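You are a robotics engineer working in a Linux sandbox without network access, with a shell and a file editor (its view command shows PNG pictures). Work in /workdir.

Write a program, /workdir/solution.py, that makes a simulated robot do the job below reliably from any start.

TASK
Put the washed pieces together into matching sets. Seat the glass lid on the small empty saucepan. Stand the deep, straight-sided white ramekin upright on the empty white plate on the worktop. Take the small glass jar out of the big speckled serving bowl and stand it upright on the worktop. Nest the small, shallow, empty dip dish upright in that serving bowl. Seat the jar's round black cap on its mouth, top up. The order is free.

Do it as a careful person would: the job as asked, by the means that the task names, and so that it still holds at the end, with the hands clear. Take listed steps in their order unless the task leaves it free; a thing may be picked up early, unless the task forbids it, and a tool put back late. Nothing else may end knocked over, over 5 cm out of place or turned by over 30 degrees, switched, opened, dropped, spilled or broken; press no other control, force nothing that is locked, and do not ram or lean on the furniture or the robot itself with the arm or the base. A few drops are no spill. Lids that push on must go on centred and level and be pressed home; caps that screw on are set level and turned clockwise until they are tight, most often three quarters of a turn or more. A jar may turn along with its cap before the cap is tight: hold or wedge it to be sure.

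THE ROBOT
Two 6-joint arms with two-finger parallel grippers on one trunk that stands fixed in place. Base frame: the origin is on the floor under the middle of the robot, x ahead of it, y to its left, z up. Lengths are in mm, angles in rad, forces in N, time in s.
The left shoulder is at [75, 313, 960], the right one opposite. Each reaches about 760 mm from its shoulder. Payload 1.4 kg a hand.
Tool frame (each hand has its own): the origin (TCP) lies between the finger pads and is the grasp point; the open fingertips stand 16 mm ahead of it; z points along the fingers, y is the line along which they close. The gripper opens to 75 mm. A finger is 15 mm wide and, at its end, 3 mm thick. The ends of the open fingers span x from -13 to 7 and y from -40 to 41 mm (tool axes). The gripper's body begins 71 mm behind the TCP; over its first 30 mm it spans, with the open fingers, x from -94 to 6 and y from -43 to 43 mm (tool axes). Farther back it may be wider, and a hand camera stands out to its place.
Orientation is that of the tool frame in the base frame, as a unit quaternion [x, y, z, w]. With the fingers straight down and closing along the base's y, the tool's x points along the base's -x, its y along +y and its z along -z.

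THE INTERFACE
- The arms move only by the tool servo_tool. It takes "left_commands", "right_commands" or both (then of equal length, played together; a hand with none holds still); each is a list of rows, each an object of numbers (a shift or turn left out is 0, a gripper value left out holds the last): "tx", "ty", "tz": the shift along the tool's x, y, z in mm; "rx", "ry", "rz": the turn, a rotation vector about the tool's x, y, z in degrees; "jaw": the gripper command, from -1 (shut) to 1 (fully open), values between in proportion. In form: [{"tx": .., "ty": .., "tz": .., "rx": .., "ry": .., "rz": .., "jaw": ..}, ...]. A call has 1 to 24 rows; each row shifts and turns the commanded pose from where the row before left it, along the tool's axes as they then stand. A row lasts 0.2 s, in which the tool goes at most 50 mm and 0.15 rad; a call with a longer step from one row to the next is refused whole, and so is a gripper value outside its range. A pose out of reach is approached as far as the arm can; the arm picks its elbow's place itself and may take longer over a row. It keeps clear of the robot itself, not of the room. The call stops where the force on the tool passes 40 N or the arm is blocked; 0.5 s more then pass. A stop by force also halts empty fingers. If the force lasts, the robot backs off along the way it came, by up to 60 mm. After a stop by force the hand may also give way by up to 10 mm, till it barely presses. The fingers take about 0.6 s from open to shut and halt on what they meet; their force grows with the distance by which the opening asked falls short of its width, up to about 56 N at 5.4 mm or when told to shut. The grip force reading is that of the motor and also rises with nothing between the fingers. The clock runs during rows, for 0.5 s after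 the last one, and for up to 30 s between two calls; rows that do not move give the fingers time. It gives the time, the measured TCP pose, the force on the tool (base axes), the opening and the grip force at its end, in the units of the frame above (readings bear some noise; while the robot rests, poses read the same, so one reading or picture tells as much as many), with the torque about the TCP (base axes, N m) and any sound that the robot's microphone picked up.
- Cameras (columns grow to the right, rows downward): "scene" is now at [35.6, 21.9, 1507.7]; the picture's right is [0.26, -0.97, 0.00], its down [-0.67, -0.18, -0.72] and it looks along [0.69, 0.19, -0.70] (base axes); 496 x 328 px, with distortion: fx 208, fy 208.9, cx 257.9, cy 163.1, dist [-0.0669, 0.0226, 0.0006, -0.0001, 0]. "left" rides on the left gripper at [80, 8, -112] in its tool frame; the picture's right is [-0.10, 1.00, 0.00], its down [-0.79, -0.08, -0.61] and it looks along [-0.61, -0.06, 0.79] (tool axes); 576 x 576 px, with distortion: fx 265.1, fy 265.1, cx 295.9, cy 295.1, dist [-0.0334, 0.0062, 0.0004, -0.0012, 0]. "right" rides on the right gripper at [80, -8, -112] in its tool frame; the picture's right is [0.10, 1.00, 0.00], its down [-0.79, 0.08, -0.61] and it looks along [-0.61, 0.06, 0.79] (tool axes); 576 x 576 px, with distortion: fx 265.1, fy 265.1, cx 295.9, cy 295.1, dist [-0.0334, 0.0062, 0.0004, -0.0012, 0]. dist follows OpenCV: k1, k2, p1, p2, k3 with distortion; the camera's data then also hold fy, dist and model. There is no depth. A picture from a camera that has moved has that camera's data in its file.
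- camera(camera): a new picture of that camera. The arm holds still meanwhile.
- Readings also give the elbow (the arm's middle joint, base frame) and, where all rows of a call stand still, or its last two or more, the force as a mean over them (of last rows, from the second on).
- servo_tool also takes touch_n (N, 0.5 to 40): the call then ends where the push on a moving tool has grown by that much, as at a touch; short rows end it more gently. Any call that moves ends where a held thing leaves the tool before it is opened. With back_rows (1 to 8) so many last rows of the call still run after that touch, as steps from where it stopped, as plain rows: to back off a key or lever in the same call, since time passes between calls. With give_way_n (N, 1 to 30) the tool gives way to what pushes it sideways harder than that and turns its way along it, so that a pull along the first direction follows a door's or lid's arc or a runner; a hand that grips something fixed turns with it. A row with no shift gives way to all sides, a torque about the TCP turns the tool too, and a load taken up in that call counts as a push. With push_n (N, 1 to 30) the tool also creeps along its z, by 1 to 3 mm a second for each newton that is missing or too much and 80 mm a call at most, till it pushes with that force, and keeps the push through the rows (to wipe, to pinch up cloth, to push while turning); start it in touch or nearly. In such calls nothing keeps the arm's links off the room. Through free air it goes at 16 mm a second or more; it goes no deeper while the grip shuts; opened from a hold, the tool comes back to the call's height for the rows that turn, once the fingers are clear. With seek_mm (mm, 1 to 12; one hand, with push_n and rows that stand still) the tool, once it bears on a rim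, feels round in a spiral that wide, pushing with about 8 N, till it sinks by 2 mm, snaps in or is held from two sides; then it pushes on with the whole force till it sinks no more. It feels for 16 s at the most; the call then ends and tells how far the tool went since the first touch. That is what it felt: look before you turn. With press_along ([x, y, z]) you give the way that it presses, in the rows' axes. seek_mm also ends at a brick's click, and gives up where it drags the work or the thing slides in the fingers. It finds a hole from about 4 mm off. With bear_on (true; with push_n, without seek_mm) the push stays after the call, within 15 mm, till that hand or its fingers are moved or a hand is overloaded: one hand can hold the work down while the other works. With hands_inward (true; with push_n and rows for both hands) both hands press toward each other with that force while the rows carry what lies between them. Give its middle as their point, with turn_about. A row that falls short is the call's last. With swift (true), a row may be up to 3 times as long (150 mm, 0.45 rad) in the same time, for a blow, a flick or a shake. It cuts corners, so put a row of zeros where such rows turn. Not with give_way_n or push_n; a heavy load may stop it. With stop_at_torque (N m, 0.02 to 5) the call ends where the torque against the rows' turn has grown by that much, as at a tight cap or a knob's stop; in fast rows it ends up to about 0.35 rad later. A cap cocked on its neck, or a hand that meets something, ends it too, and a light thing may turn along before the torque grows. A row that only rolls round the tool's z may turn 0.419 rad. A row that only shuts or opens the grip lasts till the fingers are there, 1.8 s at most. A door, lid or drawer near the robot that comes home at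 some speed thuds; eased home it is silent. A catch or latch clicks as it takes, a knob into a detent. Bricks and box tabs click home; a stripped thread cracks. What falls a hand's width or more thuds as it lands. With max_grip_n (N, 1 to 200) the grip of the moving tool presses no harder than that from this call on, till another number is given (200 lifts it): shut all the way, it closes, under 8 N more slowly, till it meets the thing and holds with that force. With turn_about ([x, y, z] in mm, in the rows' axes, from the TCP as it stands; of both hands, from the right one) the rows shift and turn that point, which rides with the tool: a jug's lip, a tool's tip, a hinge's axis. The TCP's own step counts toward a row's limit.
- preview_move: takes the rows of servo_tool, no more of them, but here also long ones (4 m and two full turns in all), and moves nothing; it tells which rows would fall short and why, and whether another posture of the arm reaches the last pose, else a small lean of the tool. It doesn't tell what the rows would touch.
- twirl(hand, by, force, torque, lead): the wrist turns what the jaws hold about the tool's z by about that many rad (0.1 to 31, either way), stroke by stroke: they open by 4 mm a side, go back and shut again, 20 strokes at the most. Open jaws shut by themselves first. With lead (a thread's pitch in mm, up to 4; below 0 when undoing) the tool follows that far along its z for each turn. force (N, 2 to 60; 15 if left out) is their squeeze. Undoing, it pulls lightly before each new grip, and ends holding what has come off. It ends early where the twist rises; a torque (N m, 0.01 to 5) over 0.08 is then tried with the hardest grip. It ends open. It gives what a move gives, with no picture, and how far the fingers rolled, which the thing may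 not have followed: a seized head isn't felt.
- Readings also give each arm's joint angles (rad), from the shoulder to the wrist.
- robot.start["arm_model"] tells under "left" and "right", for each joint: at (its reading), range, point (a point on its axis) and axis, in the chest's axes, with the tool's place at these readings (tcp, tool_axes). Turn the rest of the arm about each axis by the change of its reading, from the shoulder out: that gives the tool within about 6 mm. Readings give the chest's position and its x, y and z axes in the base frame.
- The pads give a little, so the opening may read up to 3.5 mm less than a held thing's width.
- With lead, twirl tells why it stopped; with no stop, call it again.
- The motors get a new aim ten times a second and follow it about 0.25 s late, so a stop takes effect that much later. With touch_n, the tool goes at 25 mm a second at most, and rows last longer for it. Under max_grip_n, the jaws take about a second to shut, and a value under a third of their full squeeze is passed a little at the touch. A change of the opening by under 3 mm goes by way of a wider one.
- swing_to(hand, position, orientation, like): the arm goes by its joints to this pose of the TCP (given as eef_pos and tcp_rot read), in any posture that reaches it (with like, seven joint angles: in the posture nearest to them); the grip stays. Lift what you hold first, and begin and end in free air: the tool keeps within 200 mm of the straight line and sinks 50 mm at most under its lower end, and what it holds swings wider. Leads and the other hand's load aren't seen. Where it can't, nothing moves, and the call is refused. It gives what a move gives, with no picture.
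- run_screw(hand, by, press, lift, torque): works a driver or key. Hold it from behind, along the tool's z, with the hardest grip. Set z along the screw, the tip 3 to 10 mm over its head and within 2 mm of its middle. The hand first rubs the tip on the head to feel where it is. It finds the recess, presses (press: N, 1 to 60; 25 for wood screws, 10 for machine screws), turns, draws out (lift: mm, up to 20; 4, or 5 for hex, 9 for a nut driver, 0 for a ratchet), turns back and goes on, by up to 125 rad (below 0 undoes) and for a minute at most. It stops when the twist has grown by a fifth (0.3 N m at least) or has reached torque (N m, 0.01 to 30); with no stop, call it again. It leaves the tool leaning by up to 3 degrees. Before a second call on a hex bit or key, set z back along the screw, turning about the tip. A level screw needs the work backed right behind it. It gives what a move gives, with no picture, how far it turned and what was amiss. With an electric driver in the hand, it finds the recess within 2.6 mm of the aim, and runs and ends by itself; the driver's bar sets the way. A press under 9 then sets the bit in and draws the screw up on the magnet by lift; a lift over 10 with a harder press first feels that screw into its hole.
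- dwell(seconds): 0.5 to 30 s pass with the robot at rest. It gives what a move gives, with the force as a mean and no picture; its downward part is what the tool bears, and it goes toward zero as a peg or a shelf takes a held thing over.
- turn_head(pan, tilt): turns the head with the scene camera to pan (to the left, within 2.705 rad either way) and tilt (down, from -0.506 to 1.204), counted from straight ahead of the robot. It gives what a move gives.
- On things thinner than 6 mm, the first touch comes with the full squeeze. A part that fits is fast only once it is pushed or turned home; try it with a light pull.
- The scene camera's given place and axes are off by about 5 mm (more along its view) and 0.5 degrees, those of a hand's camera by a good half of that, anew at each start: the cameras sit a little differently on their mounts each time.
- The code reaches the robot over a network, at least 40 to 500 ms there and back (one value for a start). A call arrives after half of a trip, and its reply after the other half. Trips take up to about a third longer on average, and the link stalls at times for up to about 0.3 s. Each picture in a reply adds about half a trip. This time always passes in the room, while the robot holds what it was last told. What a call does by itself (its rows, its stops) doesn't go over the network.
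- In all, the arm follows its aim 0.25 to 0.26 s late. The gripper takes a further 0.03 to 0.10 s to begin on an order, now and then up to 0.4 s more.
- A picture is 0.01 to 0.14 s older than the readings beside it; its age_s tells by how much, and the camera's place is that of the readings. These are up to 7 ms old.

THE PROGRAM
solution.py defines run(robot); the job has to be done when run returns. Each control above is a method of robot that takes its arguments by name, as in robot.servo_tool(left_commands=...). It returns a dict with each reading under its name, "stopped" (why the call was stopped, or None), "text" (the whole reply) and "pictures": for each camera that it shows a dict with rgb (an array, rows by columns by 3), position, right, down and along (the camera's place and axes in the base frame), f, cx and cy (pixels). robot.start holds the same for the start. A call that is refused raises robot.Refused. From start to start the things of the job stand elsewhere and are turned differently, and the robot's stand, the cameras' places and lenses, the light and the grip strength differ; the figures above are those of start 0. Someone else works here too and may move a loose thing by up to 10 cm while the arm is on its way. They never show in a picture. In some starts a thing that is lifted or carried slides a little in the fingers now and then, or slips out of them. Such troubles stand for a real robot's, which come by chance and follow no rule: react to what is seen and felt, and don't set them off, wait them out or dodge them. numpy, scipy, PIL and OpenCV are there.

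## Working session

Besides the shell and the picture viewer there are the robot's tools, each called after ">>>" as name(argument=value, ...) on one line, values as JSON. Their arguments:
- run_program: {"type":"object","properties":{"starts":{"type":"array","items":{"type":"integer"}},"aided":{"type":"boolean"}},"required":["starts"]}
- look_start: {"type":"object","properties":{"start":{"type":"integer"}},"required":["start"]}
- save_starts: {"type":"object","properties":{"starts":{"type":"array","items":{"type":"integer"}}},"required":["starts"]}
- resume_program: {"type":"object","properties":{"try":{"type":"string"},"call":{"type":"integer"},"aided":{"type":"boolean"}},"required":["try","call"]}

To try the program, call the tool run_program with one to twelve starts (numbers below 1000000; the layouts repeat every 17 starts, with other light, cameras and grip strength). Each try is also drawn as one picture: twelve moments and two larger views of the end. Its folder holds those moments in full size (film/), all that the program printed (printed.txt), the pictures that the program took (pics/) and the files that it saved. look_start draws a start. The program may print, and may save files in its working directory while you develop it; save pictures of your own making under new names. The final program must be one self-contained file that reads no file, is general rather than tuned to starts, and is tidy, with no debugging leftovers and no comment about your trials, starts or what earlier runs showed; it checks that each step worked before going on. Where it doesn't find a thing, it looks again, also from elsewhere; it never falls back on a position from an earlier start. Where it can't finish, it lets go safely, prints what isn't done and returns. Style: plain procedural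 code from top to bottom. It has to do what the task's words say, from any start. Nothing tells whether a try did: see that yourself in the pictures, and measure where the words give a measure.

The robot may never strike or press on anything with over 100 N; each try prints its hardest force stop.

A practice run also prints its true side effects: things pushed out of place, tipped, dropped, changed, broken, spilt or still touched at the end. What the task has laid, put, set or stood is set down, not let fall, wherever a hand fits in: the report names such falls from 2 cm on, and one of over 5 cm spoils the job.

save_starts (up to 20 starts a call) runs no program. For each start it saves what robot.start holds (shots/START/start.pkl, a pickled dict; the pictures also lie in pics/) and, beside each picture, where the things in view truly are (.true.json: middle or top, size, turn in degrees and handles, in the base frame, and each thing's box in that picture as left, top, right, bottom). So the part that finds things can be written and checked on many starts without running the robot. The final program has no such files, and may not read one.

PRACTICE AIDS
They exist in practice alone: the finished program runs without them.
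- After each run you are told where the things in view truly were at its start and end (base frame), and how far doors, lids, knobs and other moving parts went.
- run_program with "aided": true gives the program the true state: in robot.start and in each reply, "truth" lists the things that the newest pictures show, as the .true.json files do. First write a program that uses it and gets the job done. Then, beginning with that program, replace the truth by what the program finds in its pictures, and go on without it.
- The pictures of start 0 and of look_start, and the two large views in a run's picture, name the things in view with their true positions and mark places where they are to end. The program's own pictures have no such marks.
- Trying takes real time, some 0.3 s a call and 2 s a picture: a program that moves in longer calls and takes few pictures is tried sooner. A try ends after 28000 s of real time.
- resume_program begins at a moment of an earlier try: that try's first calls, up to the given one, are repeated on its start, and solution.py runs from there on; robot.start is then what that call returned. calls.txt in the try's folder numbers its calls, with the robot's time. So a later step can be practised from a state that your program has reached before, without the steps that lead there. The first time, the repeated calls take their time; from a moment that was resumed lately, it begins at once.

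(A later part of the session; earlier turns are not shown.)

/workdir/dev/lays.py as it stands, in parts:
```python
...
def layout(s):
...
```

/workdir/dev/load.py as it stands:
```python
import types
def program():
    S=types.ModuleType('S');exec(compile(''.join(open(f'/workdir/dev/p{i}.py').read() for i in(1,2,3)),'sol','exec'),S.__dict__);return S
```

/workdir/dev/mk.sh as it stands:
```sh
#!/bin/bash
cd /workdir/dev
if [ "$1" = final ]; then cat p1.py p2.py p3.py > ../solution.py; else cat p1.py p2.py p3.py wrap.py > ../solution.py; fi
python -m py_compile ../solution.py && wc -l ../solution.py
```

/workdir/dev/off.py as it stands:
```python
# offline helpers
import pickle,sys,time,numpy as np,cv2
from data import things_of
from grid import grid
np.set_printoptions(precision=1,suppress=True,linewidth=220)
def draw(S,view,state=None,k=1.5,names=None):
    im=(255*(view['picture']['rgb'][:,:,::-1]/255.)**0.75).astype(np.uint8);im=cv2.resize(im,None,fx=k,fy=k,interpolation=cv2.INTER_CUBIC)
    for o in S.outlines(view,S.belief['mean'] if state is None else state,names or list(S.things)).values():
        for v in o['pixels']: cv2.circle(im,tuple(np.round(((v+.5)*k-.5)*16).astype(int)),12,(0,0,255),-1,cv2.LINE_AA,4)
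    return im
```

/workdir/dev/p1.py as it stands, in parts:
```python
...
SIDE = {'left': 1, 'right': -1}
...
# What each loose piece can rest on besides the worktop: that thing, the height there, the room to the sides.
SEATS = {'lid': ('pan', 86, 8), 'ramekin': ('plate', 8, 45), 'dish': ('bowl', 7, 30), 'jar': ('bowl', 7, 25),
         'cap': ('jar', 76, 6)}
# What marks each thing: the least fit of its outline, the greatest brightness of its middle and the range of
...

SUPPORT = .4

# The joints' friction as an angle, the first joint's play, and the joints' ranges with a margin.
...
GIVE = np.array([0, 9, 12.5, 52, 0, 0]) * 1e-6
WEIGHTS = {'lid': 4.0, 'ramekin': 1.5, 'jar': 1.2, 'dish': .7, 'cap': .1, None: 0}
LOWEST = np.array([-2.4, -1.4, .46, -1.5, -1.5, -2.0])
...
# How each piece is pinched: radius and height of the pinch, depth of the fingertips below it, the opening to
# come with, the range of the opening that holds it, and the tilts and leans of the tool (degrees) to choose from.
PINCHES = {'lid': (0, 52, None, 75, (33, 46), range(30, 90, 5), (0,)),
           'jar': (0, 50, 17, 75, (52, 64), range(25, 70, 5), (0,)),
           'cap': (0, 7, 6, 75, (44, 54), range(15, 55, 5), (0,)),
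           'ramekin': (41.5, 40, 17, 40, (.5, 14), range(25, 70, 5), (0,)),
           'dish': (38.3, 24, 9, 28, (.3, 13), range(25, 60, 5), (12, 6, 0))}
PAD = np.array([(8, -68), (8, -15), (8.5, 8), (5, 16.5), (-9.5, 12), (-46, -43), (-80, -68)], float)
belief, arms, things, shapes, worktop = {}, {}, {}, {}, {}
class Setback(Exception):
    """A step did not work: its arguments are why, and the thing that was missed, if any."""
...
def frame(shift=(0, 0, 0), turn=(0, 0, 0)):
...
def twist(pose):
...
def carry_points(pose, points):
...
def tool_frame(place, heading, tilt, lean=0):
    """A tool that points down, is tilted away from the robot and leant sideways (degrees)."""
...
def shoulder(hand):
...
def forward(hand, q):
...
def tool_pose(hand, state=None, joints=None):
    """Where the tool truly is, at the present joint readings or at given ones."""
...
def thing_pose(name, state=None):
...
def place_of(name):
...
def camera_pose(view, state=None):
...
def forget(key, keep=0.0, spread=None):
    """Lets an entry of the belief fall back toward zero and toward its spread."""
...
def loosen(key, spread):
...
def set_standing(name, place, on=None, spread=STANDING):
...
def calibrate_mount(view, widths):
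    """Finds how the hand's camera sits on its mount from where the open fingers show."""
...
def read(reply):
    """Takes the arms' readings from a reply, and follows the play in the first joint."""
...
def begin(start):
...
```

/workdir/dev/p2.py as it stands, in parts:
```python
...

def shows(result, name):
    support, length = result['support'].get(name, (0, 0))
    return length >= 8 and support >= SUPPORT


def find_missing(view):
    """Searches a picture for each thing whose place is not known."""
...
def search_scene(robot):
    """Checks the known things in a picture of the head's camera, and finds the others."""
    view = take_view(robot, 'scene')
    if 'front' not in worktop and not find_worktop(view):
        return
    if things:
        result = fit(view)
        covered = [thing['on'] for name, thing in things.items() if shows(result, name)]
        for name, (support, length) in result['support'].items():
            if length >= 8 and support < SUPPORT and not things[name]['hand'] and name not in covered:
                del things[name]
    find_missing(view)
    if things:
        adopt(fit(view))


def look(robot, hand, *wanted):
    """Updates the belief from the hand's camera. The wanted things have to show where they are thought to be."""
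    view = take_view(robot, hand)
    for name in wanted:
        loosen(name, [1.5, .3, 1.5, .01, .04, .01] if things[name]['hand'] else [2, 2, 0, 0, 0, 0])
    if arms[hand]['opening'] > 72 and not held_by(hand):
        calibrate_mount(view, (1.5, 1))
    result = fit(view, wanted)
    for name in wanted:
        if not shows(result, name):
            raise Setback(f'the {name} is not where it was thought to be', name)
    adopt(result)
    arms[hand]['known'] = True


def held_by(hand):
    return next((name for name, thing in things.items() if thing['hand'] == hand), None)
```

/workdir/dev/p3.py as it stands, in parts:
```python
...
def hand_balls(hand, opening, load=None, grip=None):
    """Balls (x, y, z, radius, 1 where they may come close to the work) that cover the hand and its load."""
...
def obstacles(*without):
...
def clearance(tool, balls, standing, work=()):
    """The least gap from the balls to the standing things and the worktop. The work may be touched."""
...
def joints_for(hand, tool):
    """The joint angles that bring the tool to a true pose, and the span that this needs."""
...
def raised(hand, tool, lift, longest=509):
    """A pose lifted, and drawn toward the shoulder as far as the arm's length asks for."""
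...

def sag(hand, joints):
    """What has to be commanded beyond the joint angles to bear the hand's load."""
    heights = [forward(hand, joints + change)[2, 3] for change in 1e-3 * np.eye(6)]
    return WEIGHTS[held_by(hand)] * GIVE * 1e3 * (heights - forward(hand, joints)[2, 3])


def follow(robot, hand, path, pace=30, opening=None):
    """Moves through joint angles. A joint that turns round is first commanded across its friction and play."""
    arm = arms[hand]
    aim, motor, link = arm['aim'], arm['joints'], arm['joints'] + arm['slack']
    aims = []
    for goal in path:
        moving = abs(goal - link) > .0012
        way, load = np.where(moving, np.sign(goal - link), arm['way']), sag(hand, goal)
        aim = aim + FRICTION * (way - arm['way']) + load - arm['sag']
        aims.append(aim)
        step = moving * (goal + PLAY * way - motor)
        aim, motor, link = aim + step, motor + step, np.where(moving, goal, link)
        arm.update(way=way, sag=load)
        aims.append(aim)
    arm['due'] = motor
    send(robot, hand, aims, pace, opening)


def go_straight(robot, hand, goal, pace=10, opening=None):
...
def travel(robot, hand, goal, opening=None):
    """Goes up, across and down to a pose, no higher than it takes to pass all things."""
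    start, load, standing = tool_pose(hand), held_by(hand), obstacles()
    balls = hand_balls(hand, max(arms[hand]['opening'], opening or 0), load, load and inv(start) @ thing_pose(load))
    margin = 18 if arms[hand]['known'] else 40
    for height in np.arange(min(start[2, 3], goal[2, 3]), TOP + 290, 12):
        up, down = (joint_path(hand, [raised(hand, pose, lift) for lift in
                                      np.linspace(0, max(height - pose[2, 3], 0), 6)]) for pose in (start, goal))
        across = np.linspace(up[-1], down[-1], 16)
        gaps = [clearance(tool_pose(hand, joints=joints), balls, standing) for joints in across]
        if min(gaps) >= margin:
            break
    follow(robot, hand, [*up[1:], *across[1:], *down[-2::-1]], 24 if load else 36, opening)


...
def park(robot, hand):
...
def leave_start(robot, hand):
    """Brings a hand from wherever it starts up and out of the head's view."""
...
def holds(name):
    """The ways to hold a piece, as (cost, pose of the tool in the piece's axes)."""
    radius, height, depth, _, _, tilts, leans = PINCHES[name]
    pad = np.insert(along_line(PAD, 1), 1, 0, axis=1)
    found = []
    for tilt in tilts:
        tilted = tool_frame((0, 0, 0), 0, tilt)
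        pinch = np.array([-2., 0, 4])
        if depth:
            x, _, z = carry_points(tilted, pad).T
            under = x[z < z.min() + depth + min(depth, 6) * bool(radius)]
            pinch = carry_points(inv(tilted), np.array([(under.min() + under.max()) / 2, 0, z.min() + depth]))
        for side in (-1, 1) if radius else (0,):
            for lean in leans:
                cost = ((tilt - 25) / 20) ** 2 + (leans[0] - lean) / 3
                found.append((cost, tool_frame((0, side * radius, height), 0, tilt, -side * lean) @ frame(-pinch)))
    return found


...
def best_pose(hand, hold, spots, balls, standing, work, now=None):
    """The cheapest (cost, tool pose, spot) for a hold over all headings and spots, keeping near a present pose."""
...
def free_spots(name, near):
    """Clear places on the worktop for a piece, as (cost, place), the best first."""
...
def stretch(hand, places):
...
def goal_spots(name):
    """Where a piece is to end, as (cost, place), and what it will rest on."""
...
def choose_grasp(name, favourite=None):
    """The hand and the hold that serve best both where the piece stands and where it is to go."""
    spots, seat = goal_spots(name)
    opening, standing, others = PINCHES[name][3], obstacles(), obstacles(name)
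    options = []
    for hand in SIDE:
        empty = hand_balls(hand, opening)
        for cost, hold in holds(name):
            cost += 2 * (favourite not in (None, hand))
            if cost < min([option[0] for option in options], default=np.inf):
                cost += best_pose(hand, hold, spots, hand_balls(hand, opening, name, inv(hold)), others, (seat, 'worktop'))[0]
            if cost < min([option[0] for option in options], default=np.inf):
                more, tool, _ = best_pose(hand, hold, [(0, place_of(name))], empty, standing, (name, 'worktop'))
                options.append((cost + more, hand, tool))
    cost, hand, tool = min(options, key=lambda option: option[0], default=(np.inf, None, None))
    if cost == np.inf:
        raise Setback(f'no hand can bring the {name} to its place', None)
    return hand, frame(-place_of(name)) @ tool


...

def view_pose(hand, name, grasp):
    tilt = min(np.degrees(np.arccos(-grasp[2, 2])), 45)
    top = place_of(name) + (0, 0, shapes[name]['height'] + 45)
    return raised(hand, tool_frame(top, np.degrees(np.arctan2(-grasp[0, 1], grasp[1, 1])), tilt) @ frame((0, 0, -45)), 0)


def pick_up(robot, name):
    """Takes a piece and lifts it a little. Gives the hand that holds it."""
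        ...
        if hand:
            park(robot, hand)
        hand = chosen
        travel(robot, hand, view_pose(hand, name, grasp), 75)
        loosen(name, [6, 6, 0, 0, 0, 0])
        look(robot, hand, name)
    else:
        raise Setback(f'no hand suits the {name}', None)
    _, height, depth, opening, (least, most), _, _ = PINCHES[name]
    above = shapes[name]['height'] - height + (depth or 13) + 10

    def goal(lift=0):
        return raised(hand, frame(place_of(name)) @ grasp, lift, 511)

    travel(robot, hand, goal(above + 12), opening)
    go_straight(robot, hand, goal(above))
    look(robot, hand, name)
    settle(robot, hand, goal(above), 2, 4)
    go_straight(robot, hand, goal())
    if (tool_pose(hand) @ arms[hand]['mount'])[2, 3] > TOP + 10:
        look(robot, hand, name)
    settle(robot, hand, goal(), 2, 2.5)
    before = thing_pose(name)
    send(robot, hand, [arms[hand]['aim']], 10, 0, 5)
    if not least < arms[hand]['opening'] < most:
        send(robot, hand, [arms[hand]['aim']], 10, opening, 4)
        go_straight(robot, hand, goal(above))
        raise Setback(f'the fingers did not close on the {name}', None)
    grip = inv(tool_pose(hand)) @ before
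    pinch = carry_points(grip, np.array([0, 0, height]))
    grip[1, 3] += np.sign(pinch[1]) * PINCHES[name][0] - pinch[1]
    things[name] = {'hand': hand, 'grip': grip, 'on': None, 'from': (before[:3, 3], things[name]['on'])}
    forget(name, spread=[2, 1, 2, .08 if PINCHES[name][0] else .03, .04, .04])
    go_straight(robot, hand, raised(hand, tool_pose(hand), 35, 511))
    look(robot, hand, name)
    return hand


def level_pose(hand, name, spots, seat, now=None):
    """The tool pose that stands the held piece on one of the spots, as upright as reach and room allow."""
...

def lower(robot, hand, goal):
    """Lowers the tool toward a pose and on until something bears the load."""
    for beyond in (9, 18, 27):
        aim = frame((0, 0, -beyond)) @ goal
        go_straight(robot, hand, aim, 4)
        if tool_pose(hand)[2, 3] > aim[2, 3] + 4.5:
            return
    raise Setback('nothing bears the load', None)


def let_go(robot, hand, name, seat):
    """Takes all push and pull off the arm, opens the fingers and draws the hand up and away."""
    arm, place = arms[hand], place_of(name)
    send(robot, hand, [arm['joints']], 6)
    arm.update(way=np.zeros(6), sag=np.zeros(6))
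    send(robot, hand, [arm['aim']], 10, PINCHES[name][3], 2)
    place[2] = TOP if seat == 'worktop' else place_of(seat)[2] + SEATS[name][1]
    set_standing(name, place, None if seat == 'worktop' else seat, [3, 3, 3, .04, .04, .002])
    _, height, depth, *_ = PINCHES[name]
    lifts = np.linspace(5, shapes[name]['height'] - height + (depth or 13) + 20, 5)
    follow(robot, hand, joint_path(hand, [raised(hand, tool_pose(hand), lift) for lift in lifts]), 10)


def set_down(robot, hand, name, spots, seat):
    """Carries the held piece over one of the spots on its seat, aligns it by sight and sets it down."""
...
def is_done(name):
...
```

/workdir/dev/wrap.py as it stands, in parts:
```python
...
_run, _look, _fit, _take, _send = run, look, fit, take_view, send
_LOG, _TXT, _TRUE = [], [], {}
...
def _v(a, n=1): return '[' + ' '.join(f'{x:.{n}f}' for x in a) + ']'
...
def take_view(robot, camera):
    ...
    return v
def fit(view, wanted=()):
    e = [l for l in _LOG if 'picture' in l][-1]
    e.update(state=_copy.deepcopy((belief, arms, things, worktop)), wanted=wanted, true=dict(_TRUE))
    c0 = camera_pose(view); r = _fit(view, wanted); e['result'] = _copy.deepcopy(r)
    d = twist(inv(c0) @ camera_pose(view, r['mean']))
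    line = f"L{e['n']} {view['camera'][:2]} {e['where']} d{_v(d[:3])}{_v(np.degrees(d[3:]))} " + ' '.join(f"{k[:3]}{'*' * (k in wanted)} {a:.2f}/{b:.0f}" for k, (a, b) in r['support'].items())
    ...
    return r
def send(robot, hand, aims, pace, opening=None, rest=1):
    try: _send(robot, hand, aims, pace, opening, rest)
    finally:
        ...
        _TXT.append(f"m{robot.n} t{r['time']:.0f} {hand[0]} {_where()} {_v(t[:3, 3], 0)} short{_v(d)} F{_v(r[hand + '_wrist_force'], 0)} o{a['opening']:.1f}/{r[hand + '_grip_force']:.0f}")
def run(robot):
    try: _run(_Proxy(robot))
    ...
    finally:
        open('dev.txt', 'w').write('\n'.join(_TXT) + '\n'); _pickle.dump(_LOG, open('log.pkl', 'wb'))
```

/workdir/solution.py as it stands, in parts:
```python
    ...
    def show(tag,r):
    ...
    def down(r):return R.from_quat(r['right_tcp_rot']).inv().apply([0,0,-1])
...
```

View /tmp/a.png

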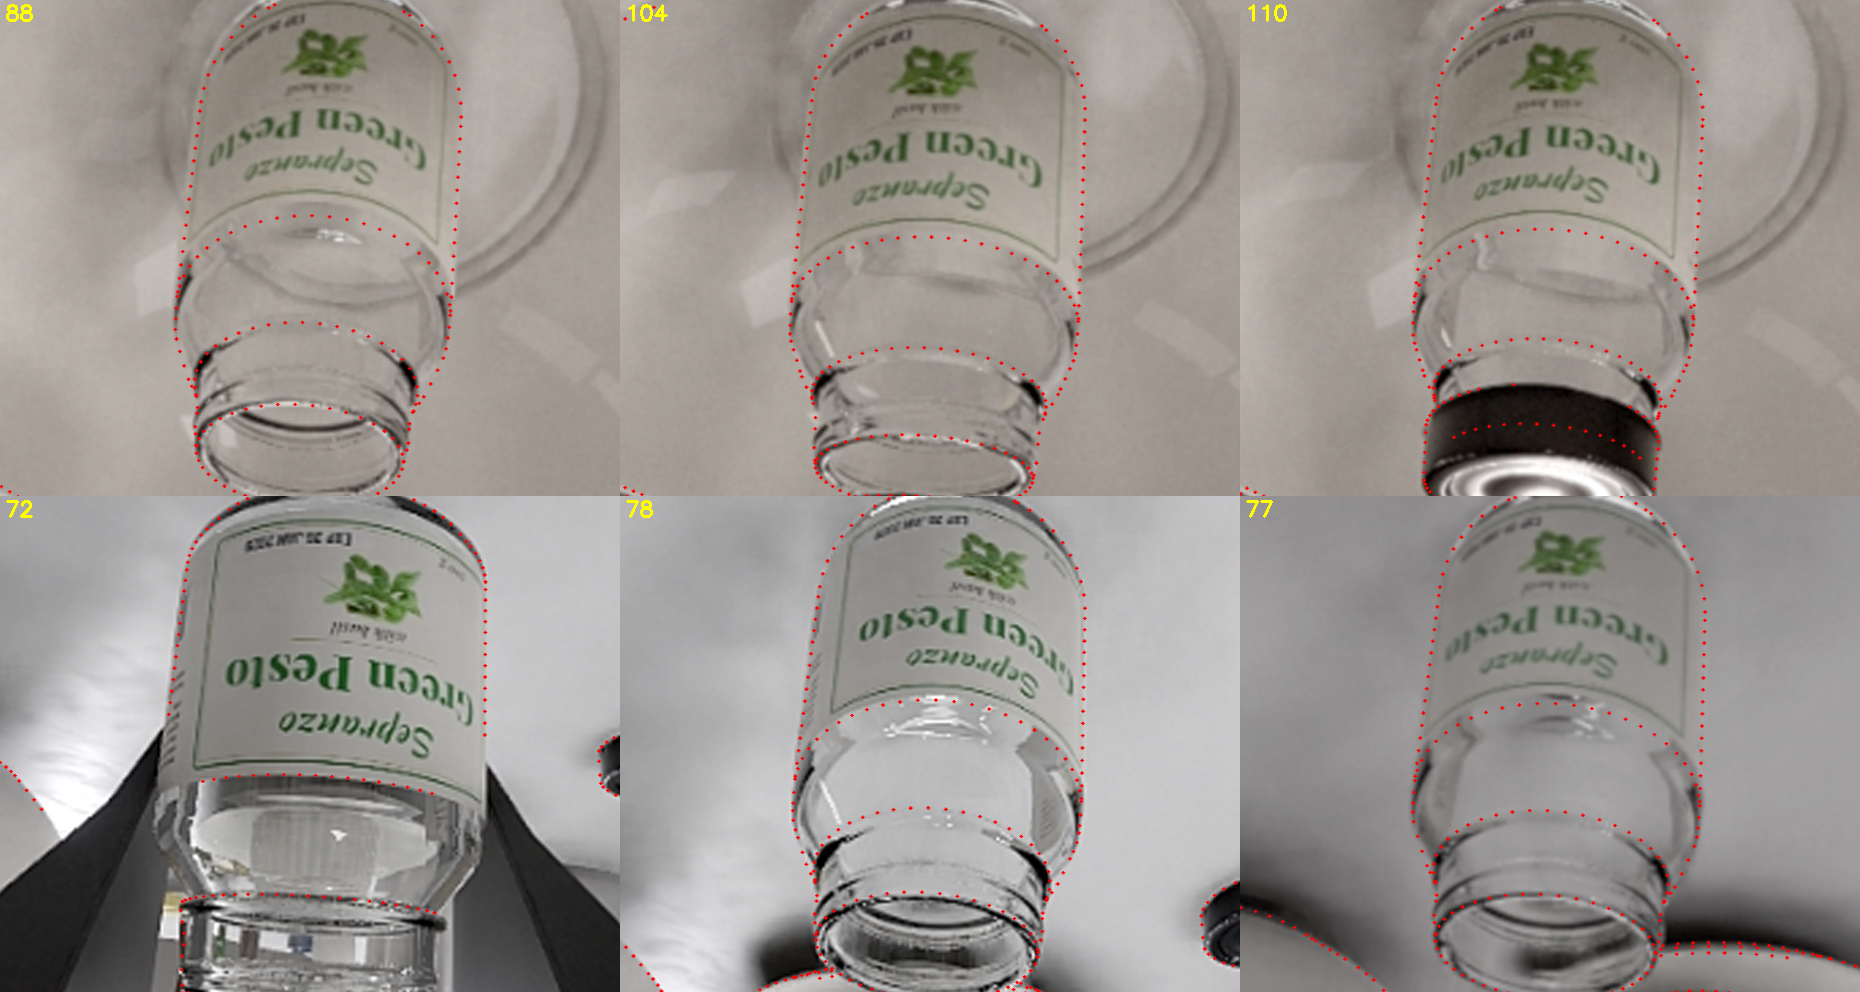

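```bash
cd /workdir/dev; export OMP_NUM_THREADS=1; python - <<'EOF'
p=open('p1.py').read()
p=p.replace("'cap': ('jar', 76, 6)}","'cap': ('jar', 80, 6)}")
p=p.replace("'ramekin': ('plate', 8, 45)","'ramekin': ('plate', 6.5, 45)")
p=p.replace("'ramekin': (41.5, 40, 17, 40, (.5, 14), range(25, 70, 5), (0,)),","'ramekin': (41.5, 40, 17, 40, (3, 14), range(25, 70, 5), 2),")
p=p.replace("'dish': (38.3, 24, 9, 28, (.3, 13), range(25, 60, 5), (12, 6, 0))}","'dish': (39.3, 24, 9, 28, (1.2, 12), range(25, 60, 5), 12)}")
p=p.replace("5), (0,)),","5), 0),")
p=p.replace("and the tilts and leans of the tool (degrees) to choose from.","the tool's tilts to choose from and its lean (degrees).")
p=p.replace("WEIGHTS = {'lid': 4.0, 'ramekin': 1.5, 'jar': 1.2,","WEIGHTS = {'lid': 3.8, 'ramekin': 2.2, 'jar': 1.1,")
p=p.replace("SUPPORT = .4\n","""# How far a piece may have slid in the fingers, or have been shifted where it stands, since it was last seen.
SLIDE, SHIFT = [5, 1.5, 5, .08, .14, .08], [10, 10, 0, 0, 0, 0]
SUPPORT = .4
""")
open('p1.py','w').write(p)

p=open('p2.py').read()
a=p.index('def look(');b=p.index('def held_by')
p=p[:a]+'''def look(robot, hand, *wanted):
    """Updates the belief from the hand's camera. The wanted things may have moved a little, but have to show."""
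    view = take_view(robot, hand)
    for name in wanted:
        loosen(name, .08 * np.array(SLIDE if things[name]['hand'] else SHIFT))
    if arms[hand]['opening'] > 72 and not held_by(hand):
        calibrate_mount(view, (1.5, 1))
    result = fit(view, wanted)
    for name in wanted:
        steady = belief['cov'].copy()
        loosen(name, SLIDE if things[name]['hand'] else SHIFT)
        moved = fit(view, wanted)
        if moved['score'] > result['score'] + 2 + .05 * moved['support'].get(name, (0, 0))[1]:
            result = moved
        else:
            belief['cov'] = steady
    for name in wanted:
        if is_missed(result, name):
            raise Setback(f'the {name} is not where it was thought to be', name)
    adopt(result)
    arms[hand]['known'] = True


'''+p[b:]
p=p.replace('''def shows(result, name):
    support, length = result['support'].get(name, (0, 0))
    return length >= 8 and support >= SUPPORT
''','''def is_missed(result, name):
    """Whether a thing would be in view where it is thought to be, but does not show there."""
    support, length = result['support'].get(name, (0, 0))
    return length >= 8 and support < SUPPORT
''')
p=p.replace('''        covered = [thing['on'] for name, thing in things.items() if shows(result, name)]
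        for name, (support, length) in result['support'].items():
            if length >= 8 and support < SUPPORT and not things[name]['hand'] and name not in covered:
                del things[name]
    find_missing(view)
    if things:
        adopt(fit(view))
''','''        covered = [thing['on'] for name, thing in things.items() if not is_missed(result, name)]
        for name in [name for name in things if is_missed(result, name) and name not in covered]:
            del things[name]
    find_missing(view)
    if things:
        adopt(fit(view))
''')
open('p2.py','w').write(p)

p=open('p3.py').read()
p=p.replace('''def sag(hand, joints):
    """What has to be commanded beyond the joint angles to bear the hand's load."""
    heights = [forward(hand, joints + change)[2, 3] for change in 1e-3 * np.eye(6)]
    return WEIGHTS[held_by(hand)] * GIVE * 1e3 * (heights - forward(hand, joints)[2, 3])
''','''def bearing(hand, joints, weight):
    """What has to be commanded beyond the joint angles to bear a weight."""
    heights = [forward(hand, joints + change)[2, 3] for change in 1e-3 * np.eye(6)]
    return weight * GIVE * 1e3 * (heights - forward(hand, joints)[2, 3])
''')
p=p.replace("arm['way']), sag(hand, goal)\n","arm['way']), bearing(hand, goal, WEIGHTS[held_by(hand)])\n")
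p=p.replace('''        way, load = np.where(moving, np.sign(goal - link), arm['way']), bearing(hand, goal, WEIGHTS[held_by(hand)])
''','''        way = np.where(moving, np.sign(goal - link), arm['way'])
        load = bearing(hand, goal, WEIGHTS[held_by(hand)])
''')
p=p.replace('''    follow(robot, hand, [*up[1:], *across[1:], *down[-2::-1]], 24 if load else 36, opening)
''','''    if height > start[2, 3] + 3:
        follow(robot, hand, up[1:], 16)
    follow(robot, hand, across[1:], 24 if load else 36, opening)
    if height > goal[2, 3] + 3:
        follow(robot, hand, down[-2::-1], 16)
''')
p=p.replace("radius, height, depth, _, _, tilts, leans = PINCHES[name]","radius, height, depth, _, _, tilts, lean = PINCHES[name]")
p=p.replace('''            for lean in leans:
                cost = ((tilt - 25) / 20) ** 2 + (leans[0] - lean) / 3
                found.append((cost, tool_frame((0, side * radius, height), 0, tilt, -side * lean) @ frame(-pinch)))
''','''            hold = tool_frame((0, side * radius, height), 0, tilt, -side * lean) @ frame(-pinch)
            found.append((((tilt - 25) / 20) ** 2, hold))
''')
p=p.replace('''                cost += best_pose(hand, hold, spots, hand_balls(hand, opening, name, inv(hold)), others, (seat, 'worktop'))[0]
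''','''                loaded = hand_balls(hand, opening, name, inv(hold))
                cost += best_pose(hand, hold, spots, loaded, others, (seat, 'worktop'))[0]
''')
p=p.replace('''def view_pose(hand, name, grasp):
    tilt = min(np.degrees(np.arccos(-grasp[2, 2])), 45)
    top = place_of(name) + (0, 0, shapes[name]['height'] + 45)
    return raised(hand, tool_frame(top, np.degrees(np.arctan2(-grasp[0, 1], grasp[1, 1])), tilt) @ frame((0, 0, -45)), 0)
''','''def view_pose(hand, name, like):
    """A pose above a piece from which the hand's camera sees all of it, turned about as a given pose is."""
    top = place_of(name)
    top[2] = max(place_of(one)[2] + shapes[one]['height'] for one in (name, things[name]['on']) if one in things) + 45
    heading, tilt = np.degrees([np.arctan2(-like[0, 1], like[1, 1]), np.arccos(-like[2, 2])])
    return raised(hand, tool_frame(top, heading, min(tilt, 45)) @ frame((0, 0, -45)), 0)


def is_gripped(hand, name):
    least, most = PINCHES[name][4]
    return least < arms[hand]['opening'] < most
''')
p=p.replace("_, height, depth, opening, (least, most), _, _ = PINCHES[name]","_, height, depth, opening, *_ = PINCHES[name]")
p=p.replace("    if not least < arms[hand]['opening'] < most:\n        send","    if not is_gripped(hand, name):\n        send")
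p=p.replace("'on': None, 'from': (before[:3, 3], things[name]['on'])}","'on': None}")
p=p.replace("forget(name, spread=[2, 1, 2, .08 if PINCHES[name][0] else .03, .04, .04])","forget(name, spread=[2, 1, 2, .06, .04, .04] if PINCHES[name][0] else [1.5, 1, 1.5, .015, .02, .015])")
p=p.replace("send(robot, hand, [arms[hand]['aim']], 10, 0, 5)","send(robot, hand, [arms[hand]['aim']], 10, 0, 2)")
p=p.replace("send(robot, hand, [arms[hand]['aim']], 10, opening, 4)","send(robot, hand, [arms[hand]['aim']], 10, opening, 2)")
a=p.index('def lower(');b=p.index('def let_go(')
p=p[:a]+'''def lower(robot, hand, goal):
    """Lowers the tool to a pose, then leans on lightly until something bears the load."""
    arm = arms[hand]
    go_straight(robot, hand, goal, 4)
    for _ in range(5):
        height = tool_pose(hand)[2, 3]
        follow(robot, hand, [arm['joints'] + arm['slack'] + bearing(hand, arm['joints'], -1.2)], 4)
        if height - 2.5 < tool_pose(hand)[2, 3] < goal[2, 3] + 3:
            break


'''+p[b:]
p=p.replace('''    let_go(robot, hand, name, seat)
    look(robot, hand, name)
''','''    let_go(robot, hand, name, seat)
    travel(robot, hand, view_pose(hand, name, tool_pose(hand)), 75)
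    look(robot, hand, name)
''')
a=p.index('def run(')
p=p[:a]+'''def is_due(name):
    """Whether a piece is still to be moved, and can be now."""
    if name not in things or is_done(name):
        return False
    if name == 'jar':
        return True
    return SEATS[name][0] in things and (name in ('lid', 'ramekin') or is_done('jar'))


def put_aside(robot, hand, name):
    """Sets a held piece down on the nearest clear part of the worktop."""
    spots = free_spots(name, lambda places: stretch(hand, places) + norm(places - place_of(name), axis=1) / 200)
    goal = level_pose(hand, name, spots, 'worktop')[0]
    travel(robot, hand, raised(hand, goal, 30))
    lower(robot, hand, goal)
    let_go(robot, hand, name, 'worktop')


def clear_hands(robot):
    """Sets down what is still held and brings both hands out of the head's view."""
    for hand in SIDE:
        name = held_by(hand)
        if name:
            read(robot.dwell(seconds=.5))
            if is_gripped(hand, name):
                put_aside(robot, hand, name)
            else:
                del things[name]
        park(robot, hand)


def run(robot):
    begin(robot.start)
    for hand in SIDE:
        leave_start(robot, hand)
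    tries = dict.fromkeys(('lid', 'ramekin', 'jar', 'dish', 'cap'), 0)
    while True:
        search_scene(robot)
        name = next((name for name in tries if tries[name] < 3 and is_due(name)), None)
        if name is None:
            break
        tries[name] += 1
        missed = None
        try:
            set_down(robot, pick_up(robot, name), name, *goal_spots(name))
        except Setback as setback:
            why, missed = setback.args
            print(f'Setback with the {name}: {why}.')
        clear_hands(robot)
        things.pop(missed, None)
    undone = [name for name in tries if not is_done(name)]
    print('Not done: ' + ', '.join(undone) + '.' if undone else 'All pieces are in place.')
'''
open('p3.py','w').write(p)

p=open('wrap.py').read()
a=p.index('def fit(');b=p.index('def send(')
p=p[:a]+'''_adopt, _scene = adopt, search_scene
def _entry(): return [l for l in _LOG if 'picture' in l][-1]
def fit(view, wanted=()):
    e = _entry()
    if 'state' not in e or view['camera'] == 'scene': e.update(state=_copy.deepcopy((belief, arms, things, worktop)), wanted=wanted, true=dict(_TRUE), c0=camera_pose(view), fits=[])
    r = _fit(view, wanted); e['result'] = _copy.deepcopy(r); e['fits'].append(r['score']); e['view'] = view
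    return r
def adopt(result):
    if _LOG and 'picture' in _LOG[-1] and 'fingers' not in result['support']: _LOG[-1]['result'] = _copy.deepcopy(result)
    _adopt(result)
def _report():
    e = _entry()
    if 'view' not in e: return
    view, r, wanted = e.pop('view'), e['result'], e['wanted']
    d = twist(inv(e['c0']) @ camera_pose(view, r['mean']))
    line = f"L{e['n']} {view['camera'][:2]} {e['where']} d{norm(d[:3]):.0f}/{np.degrees(norm(d[3:])):.1f} " + ' '.join(f"{k[:3]}{'*' * (k in wanted)} {a:.2f}/{b:.0f}" for k, (a, b) in r['support'].items() if k in wanted or not wanted or a < .45)
    if len(e['fits']) > 1: line += ' gain ' + _v(np.array(e['fits'][1:]) - e['fits'][0], 0) + (' MOVED' if r['score'] != e['fits'][0] else '')
    for k in (wanted or things):
        p = thing_pose(k, r['mean'])
        line += ('\\n      ' if not wanted else ' | ') + f"{k} {_v(p[:3, 3])} t{np.degrees(np.arccos(min(p[2, 2], 1))):.1f}"
        if k in _TRUE: line += f" err{_v(carry_points(p, np.array([0, 0, shapes[k]['height'] / 2])) - _TRUE[k][0])} tt{_TRUE[k][1]}" + ('' if _TRUE[k][2] == e['n'] else ' old')
    _TXT.append(line)
def look(robot, hand, *wanted):
    try: return _look(robot, hand, *wanted)
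    finally: _report()
def search_scene(robot):
    try: return _scene(robot)
    finally: _report()
_print = print
def print(*a): _TXT.append('  >> ' + ' '.join(map(str, a))); _print(*a)
'''+p[b:]
p=p.replace("        open('dev.txt'","        for e in _LOG: e.pop('view', None)\n        open('dev.txt'")
open('wrap.py','w').write(p)
EOF
./mk.sh; (python t5.py 0 1 2 3 4 5 6 7 8 > /tmp/t5a.txt &  python t5.py 9 10 11 12 13 14 15 16 > /tmp/t5b.txt; wait); cat /tmp/t5a.txt /tmp/t5b.txt
```

```text
1201 ../solution.py
0: lid l t60 l0 L479 g18/32 c0.0 | ram l t45 l-2 L478 g11/6 c6.7 | jar r t45 l0 L370 g14/23 c2.1 @415,20 | cap l t25 l0 L459 g21/36 c0.0 | dis r t35 l12 L492 g18/7 c12.4 | 1s
1: lid l t60 l0 L478 g18/32 c0.0 | ram r t50 l-2 L493 g10/6 c8.2 | jar r t40 l0 L339 g15/21 c3.1 @430,-110 | cap r t25 l0 L430 g21/36 c0.0 | dis r t30 l12 L484 g21/7 c11.3 | 1s
2: lid l t65 l0 L492 g7/25 c1.6 | ram l t45 l-2 L478 g11/6 c6.7 | jar r t45 l0 L379 g14/23 c4.4 @415,35 | cap l t25 l0 L452 g22/36 c0.0 | dis r t35 l12 L492 g18/7 c12.4 | 1s
3: lid l t70 l0 L480 g21/22 c0.0 | ram r t40 l2 L482 g13/6 c6.8 | jar r t40 l0 L305 g15/21 c0.0 @430,-260 | cap r t25 l0 L398 g21/36 c0.0 | dis r t30 l-12 L484 g21/7 c11.3 | 1s
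4: lid l t65 l0 L474 g22/25 c0.0 | ram r t50 l-2 L493 g10/6 c8.2 | jar r t40 l0 L335 g15/21 c3.9 @415,-95 | cap r t25 l0 L426 g21/36 c0.0 | dis r t30 l12 L484 g21/7 c11.3 | 1s
5: lid l t50 l0 L477 g24/32 c0.0 | ram r t45 l-2 L481 g11/6 c6.7 | jar r t30 l0 L346 g15/29 c1.0 @380,-110 | cap r t25 l0 L398 g21/36 c0.0 | dis r t25 l12 L474 g23/6 c7.0 | 2s
6: lid l t60 l0 L485 g24/32 c0.4 | ram l t50 l-2 L476 g10/6 c6.8 | jar r t40 l0 L357 g15/21 c1.9 @415,-45 | cap l t30 l0 L473 g22/35 c0.0 | dis r t30 l12 L492 g21/7 c12.7 | 1s
7: lid l t60 l0 L477 g24/32 c0.0 | ram r t50 l-2 L493 g10/6 c8.2 | jar r t40 l0 L341 g15/21 c4.4 @415,-80 | cap r t25 l0 L432 g21/36 c0.0 | dis r t30 l12 L484 g21/7 c11.3 | 1s
8: lid l t60 l0 L488 g18/32 c0.8 | ram r t55 l-2 L483 g8/6 c6.8 | jar r t40 l0 L317 g15/21 c1.5 @415,-145 | cap r t25 l0 L409 g21/36 c0.0 | dis r t25 l-12 L489 g23/6 c8.6 | 1s
9: lid l t50 l0 L477 g24/32 c0.0 | ram r t45 l-2 L481 g11/6 c6.7 | jar r t30 l0 L359 g15/29 c2.6 @380,-80 | cap r t25 l0 L409 g21/36 c0.0 | dis r t25 l12 L474 g23/6 c7.0 | 2s
10: lid l t85 l0 L484 g20/24 c0.1 | ram r t50 l-2 L479 g10/6 c6.8 | jar r t50 l0 L301 g13/22 c0.4 @480,-310 | cap r t25 l0 L434 g21/36 c0.0 | dish FAIL | 1s
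11: lid l t60 l0 L486 g21/32 c0.5 | ram r t45 l2 L492 g11/6 c8.1 | jar r t40 l0 L343 g15/21 c2.8 @445,-130 | cap r t25 l0 L434 g21/36 c0.0 | dis r t25 l12 L489 g23/6 c8.6 | 1s
12: lid l t60 l0 L486 g24/32 c0.5 | ram r t45 l2 L492 g11/6 c8.1 | jar r t40 l0 L343 g15/21 c3.1 @445,-130 | cap r t25 l0 L434 g21/36 c0.0 | dis r t25 l12 L489 g23/6 c8.6 | 1s
13: lid l t60 l0 L477 g24/32 c0.0 | ram r t50 l-2 L493 g10/6 c8.2 | jar r t40 l0 L339 g15/21 c3.1 @430,-110 | cap r t25 l0 L430 g21/36 c0.0 | dis r t30 l12 L484 g21/7 c11.3 | 1s
14: lid l t65 l0 L476 g22/25 c0.0 | ram r t45 l2 L492 g11/6 c8.1 | jar r t40 l0 L360 g15/21 c5.5 @460,-115 | cap r t20 l0 L470 g21/34 c0.0 | dis r t25 l12 L489 g23/6 c8.6 | 1s
15: lid l t60 l0 L471 g24/32 c0.0 | ram l t50 l-2 L476 g10/6 c6.8 | jar r t40 l0 L372 g15/21 c6.4 @415,-15 | cap l t25 l0 L477 g21/36 c0.0 | dis r t30 l12 L492 g21/7 c12.7 | 1s
16: lid l t60 l0 L471 g18/32 c0.0 | ram l t50 l-2 L476 g10/6 c6.8 | jar r t40 l0 L364 g15/21 c2.4 @415,-30 | cap l t30 l0 L465 g22/35 c0.0 | dis r t30 l12 L492 g21/7 c12.7 | 1s
```

```bash
cd /workdir/dev; export OMP_NUM_THREADS=1; cat > t8.py <<'EOF'
from off import *
from load import program
from lays import layout
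S=program();s=10
d=pickle.load(open(f'../shots/{s}/start.pkl','rb'));S.begin(d);T=layout(s)[0];print({k:v.round() for k,v in T.items()})
S.worktop.update(front=T['bowl'][0]-630+355,right=T['bowl'][1]+125-245)
for k in('bowl','plate','pan'):S.set_standing(k,T[k])
S.set_standing('ramekin',T['plate']+(0,0,7),'plate')
for slant in((0,0),(0,-8),(0,8),(8,0),(-8,0)):
  print('slant',slant)
  for c,hold in S.holds('dish')[::2]:
    b=S.hand_balls('right',28,'dish',np.linalg.inv(hold));out=[]
    for sh in(0,12):
      best=None
      for hd in(-30,-15,0,15,30):
        x,y=(T['bowl']-S.shoulder('right'))[:2];a=np.arctan2(y,x)
        tool=S.frame(T['bowl']+(-sh*np.cos(a),-sh*np.sin(a),7),(0,0,a+np.radians(hd)))@S.frame(turn=np.radians([*slant,0]))@hold
        q,span=S.joints_for('right',S.frame((0,0,12))@tool);g=min(S.clearance(S.raised('right',tool,l),b,S.obstacles(),('bowl','worktop')) for l in(0,25,60))
        k=min(g-3,510-span)
        if best is None or k>best[0]:best=(k,f'sh{sh} hd{hd} span {span:.0f} gap {g:.0f}')
      out.append(best[1])
    print('  tilt',round(25+20*c**.5),out)
EOF
python t8.py
```

```text
{'lid': array([471.,  47., 900.]), 'pan': array([730.,  28., 900.]), 'ramekin': array([ 479., -251.,  900.]), 'plate': array([ 680., -205.,  900.]), 'jar': array([ 680., -425.,  907.]), 'dish': array([ 446., -481.,  900.]), 'bowl': array([ 680., -425.,  900.]), 'cap': array([ 500., -160.,  900.])}
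slant (0, 0)
  tilt 25 ['sh0 hd-30 span 559 gap -2', 'sh12 hd-30 span 548 gap -2']
  tilt 30 ['sh0 hd-30 span 540 gap -1', 'sh12 hd-30 span 529 gap -0']
  tilt 35 ['sh0 hd-30 span 522 gap -2', 'sh12 hd-30 span 511 gap -2']
  tilt 40 ['sh0 hd-30 span 503 gap -1', 'sh12 hd-30 span 492 gap -2']
  tilt 45 ['sh0 hd-30 span 485 gap -2', 'sh12 hd-30 span 474 gap -2']
  tilt 50 ['sh0 hd-30 span 468 gap -2', 'sh12 hd-30 span 457 gap -1']
  tilt 55 ['sh0 hd-30 span 452 gap -2', 'sh12 hd0 span 462 gap -1']
slant (0, -8)
  tilt 25 ['sh0 hd-30 span 525 gap -1', 'sh12 hd-30 span 514 gap -2']
  tilt 30 ['sh0 hd-30 span 506 gap -2', 'sh12 hd-30 span 495 gap -1']
  tilt 35 ['sh0 hd-30 span 488 gap -2', 'sh12 hd-30 span 477 gap -1']
  tilt 40 ['sh0 hd-30 span 469 gap -1', 'sh12 hd0 span 485 gap -2']
  tilt 45 ['sh0 hd-30 span 452 gap -1', 'sh12 hd0 span 465 gap -2']
  tilt 50 ['sh0 hd-30 span 436 gap -2', 'sh12 hd0 span 446 gap -2']
  tilt 55 ['sh0 hd-30 span 421 gap -8', 'sh12 hd-30 span 410 gap -8']
slant (0, 8)
  tilt 25 ['sh0 hd-30 span 593 gap 5', 'sh12 hd-30 span 582 gap 5']
  tilt 30 ['sh0 hd-30 span 574 gap -2', 'sh12 hd-30 span 563 gap -2']
  tilt 35 ['sh0 hd-30 span 556 gap -2', 'sh12 hd-30 span 545 gap -2']
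  tilt 40 ['sh0 hd-30 span 537 gap -2', 'sh12 hd-30 span 526 gap -2']
  tilt 45 ['sh0 hd-30 span 519 gap -2', 'sh12 hd-30 span 508 gap -2']
  tilt 50 ['sh0 hd-30 span 501 gap -2', 'sh12 hd-15 span 499 gap -2']
  tilt 55 ['sh0 hd-30 span 484 gap -2', 'sh12 hd-15 span 480 gap -2']
slant (8, 0)
  tilt 25 ['sh0 hd-30 span 540 gap -2', 'sh12 hd-30 span 529 gap -2']
  tilt 30 ['sh0 hd-30 span 521 gap -2', 'sh12 hd-30 span 510 gap -1']
  tilt 35 ['sh0 hd-30 span 503 gap -2', 'sh12 hd-30 span 492 gap -2']
  tilt 40 ['sh0 hd-30 span 485 gap -2', 'sh12 hd-30 span 474 gap -2']
  tilt 45 ['sh0 hd-30 span 467 gap -2', 'sh12 hd0 span 500 gap -2']
  tilt 50 ['sh0 hd-30 span 451 gap -2', 'sh12 hd0 span 480 gap -2']
  tilt 55 ['sh0 hd-30 span 436 gap -2', 'sh12 hd-30 span 425 gap -2']
slant (-8, 0)
  tilt 25 ['sh0 hd-30 span 579 gap -1', 'sh12 hd-30 span 568 gap -1']
  tilt 30 ['sh0 hd-30 span 560 gap 0', 'sh12 hd-30 span 549 gap 0']
  tilt 35 ['sh0 hd-30 span 541 gap -2', 'sh12 hd-30 span 530 gap -2']
  tilt 40 ['sh0 hd-30 span 522 gap 3', 'sh12 hd-15 span 512 gap 2']
  tilt 45 ['sh0 hd-30 span 503 gap 4', 'sh12 hd0 span 501 gap -0']
  tilt 50 ['sh0 hd-30 span 486 gap -2', 'sh12 hd0 span 481 gap -1']
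  tilt 55 ['sh0 hd-30 span 468 gap -0', 'sh12 hd15 span 482 gap -1']
```

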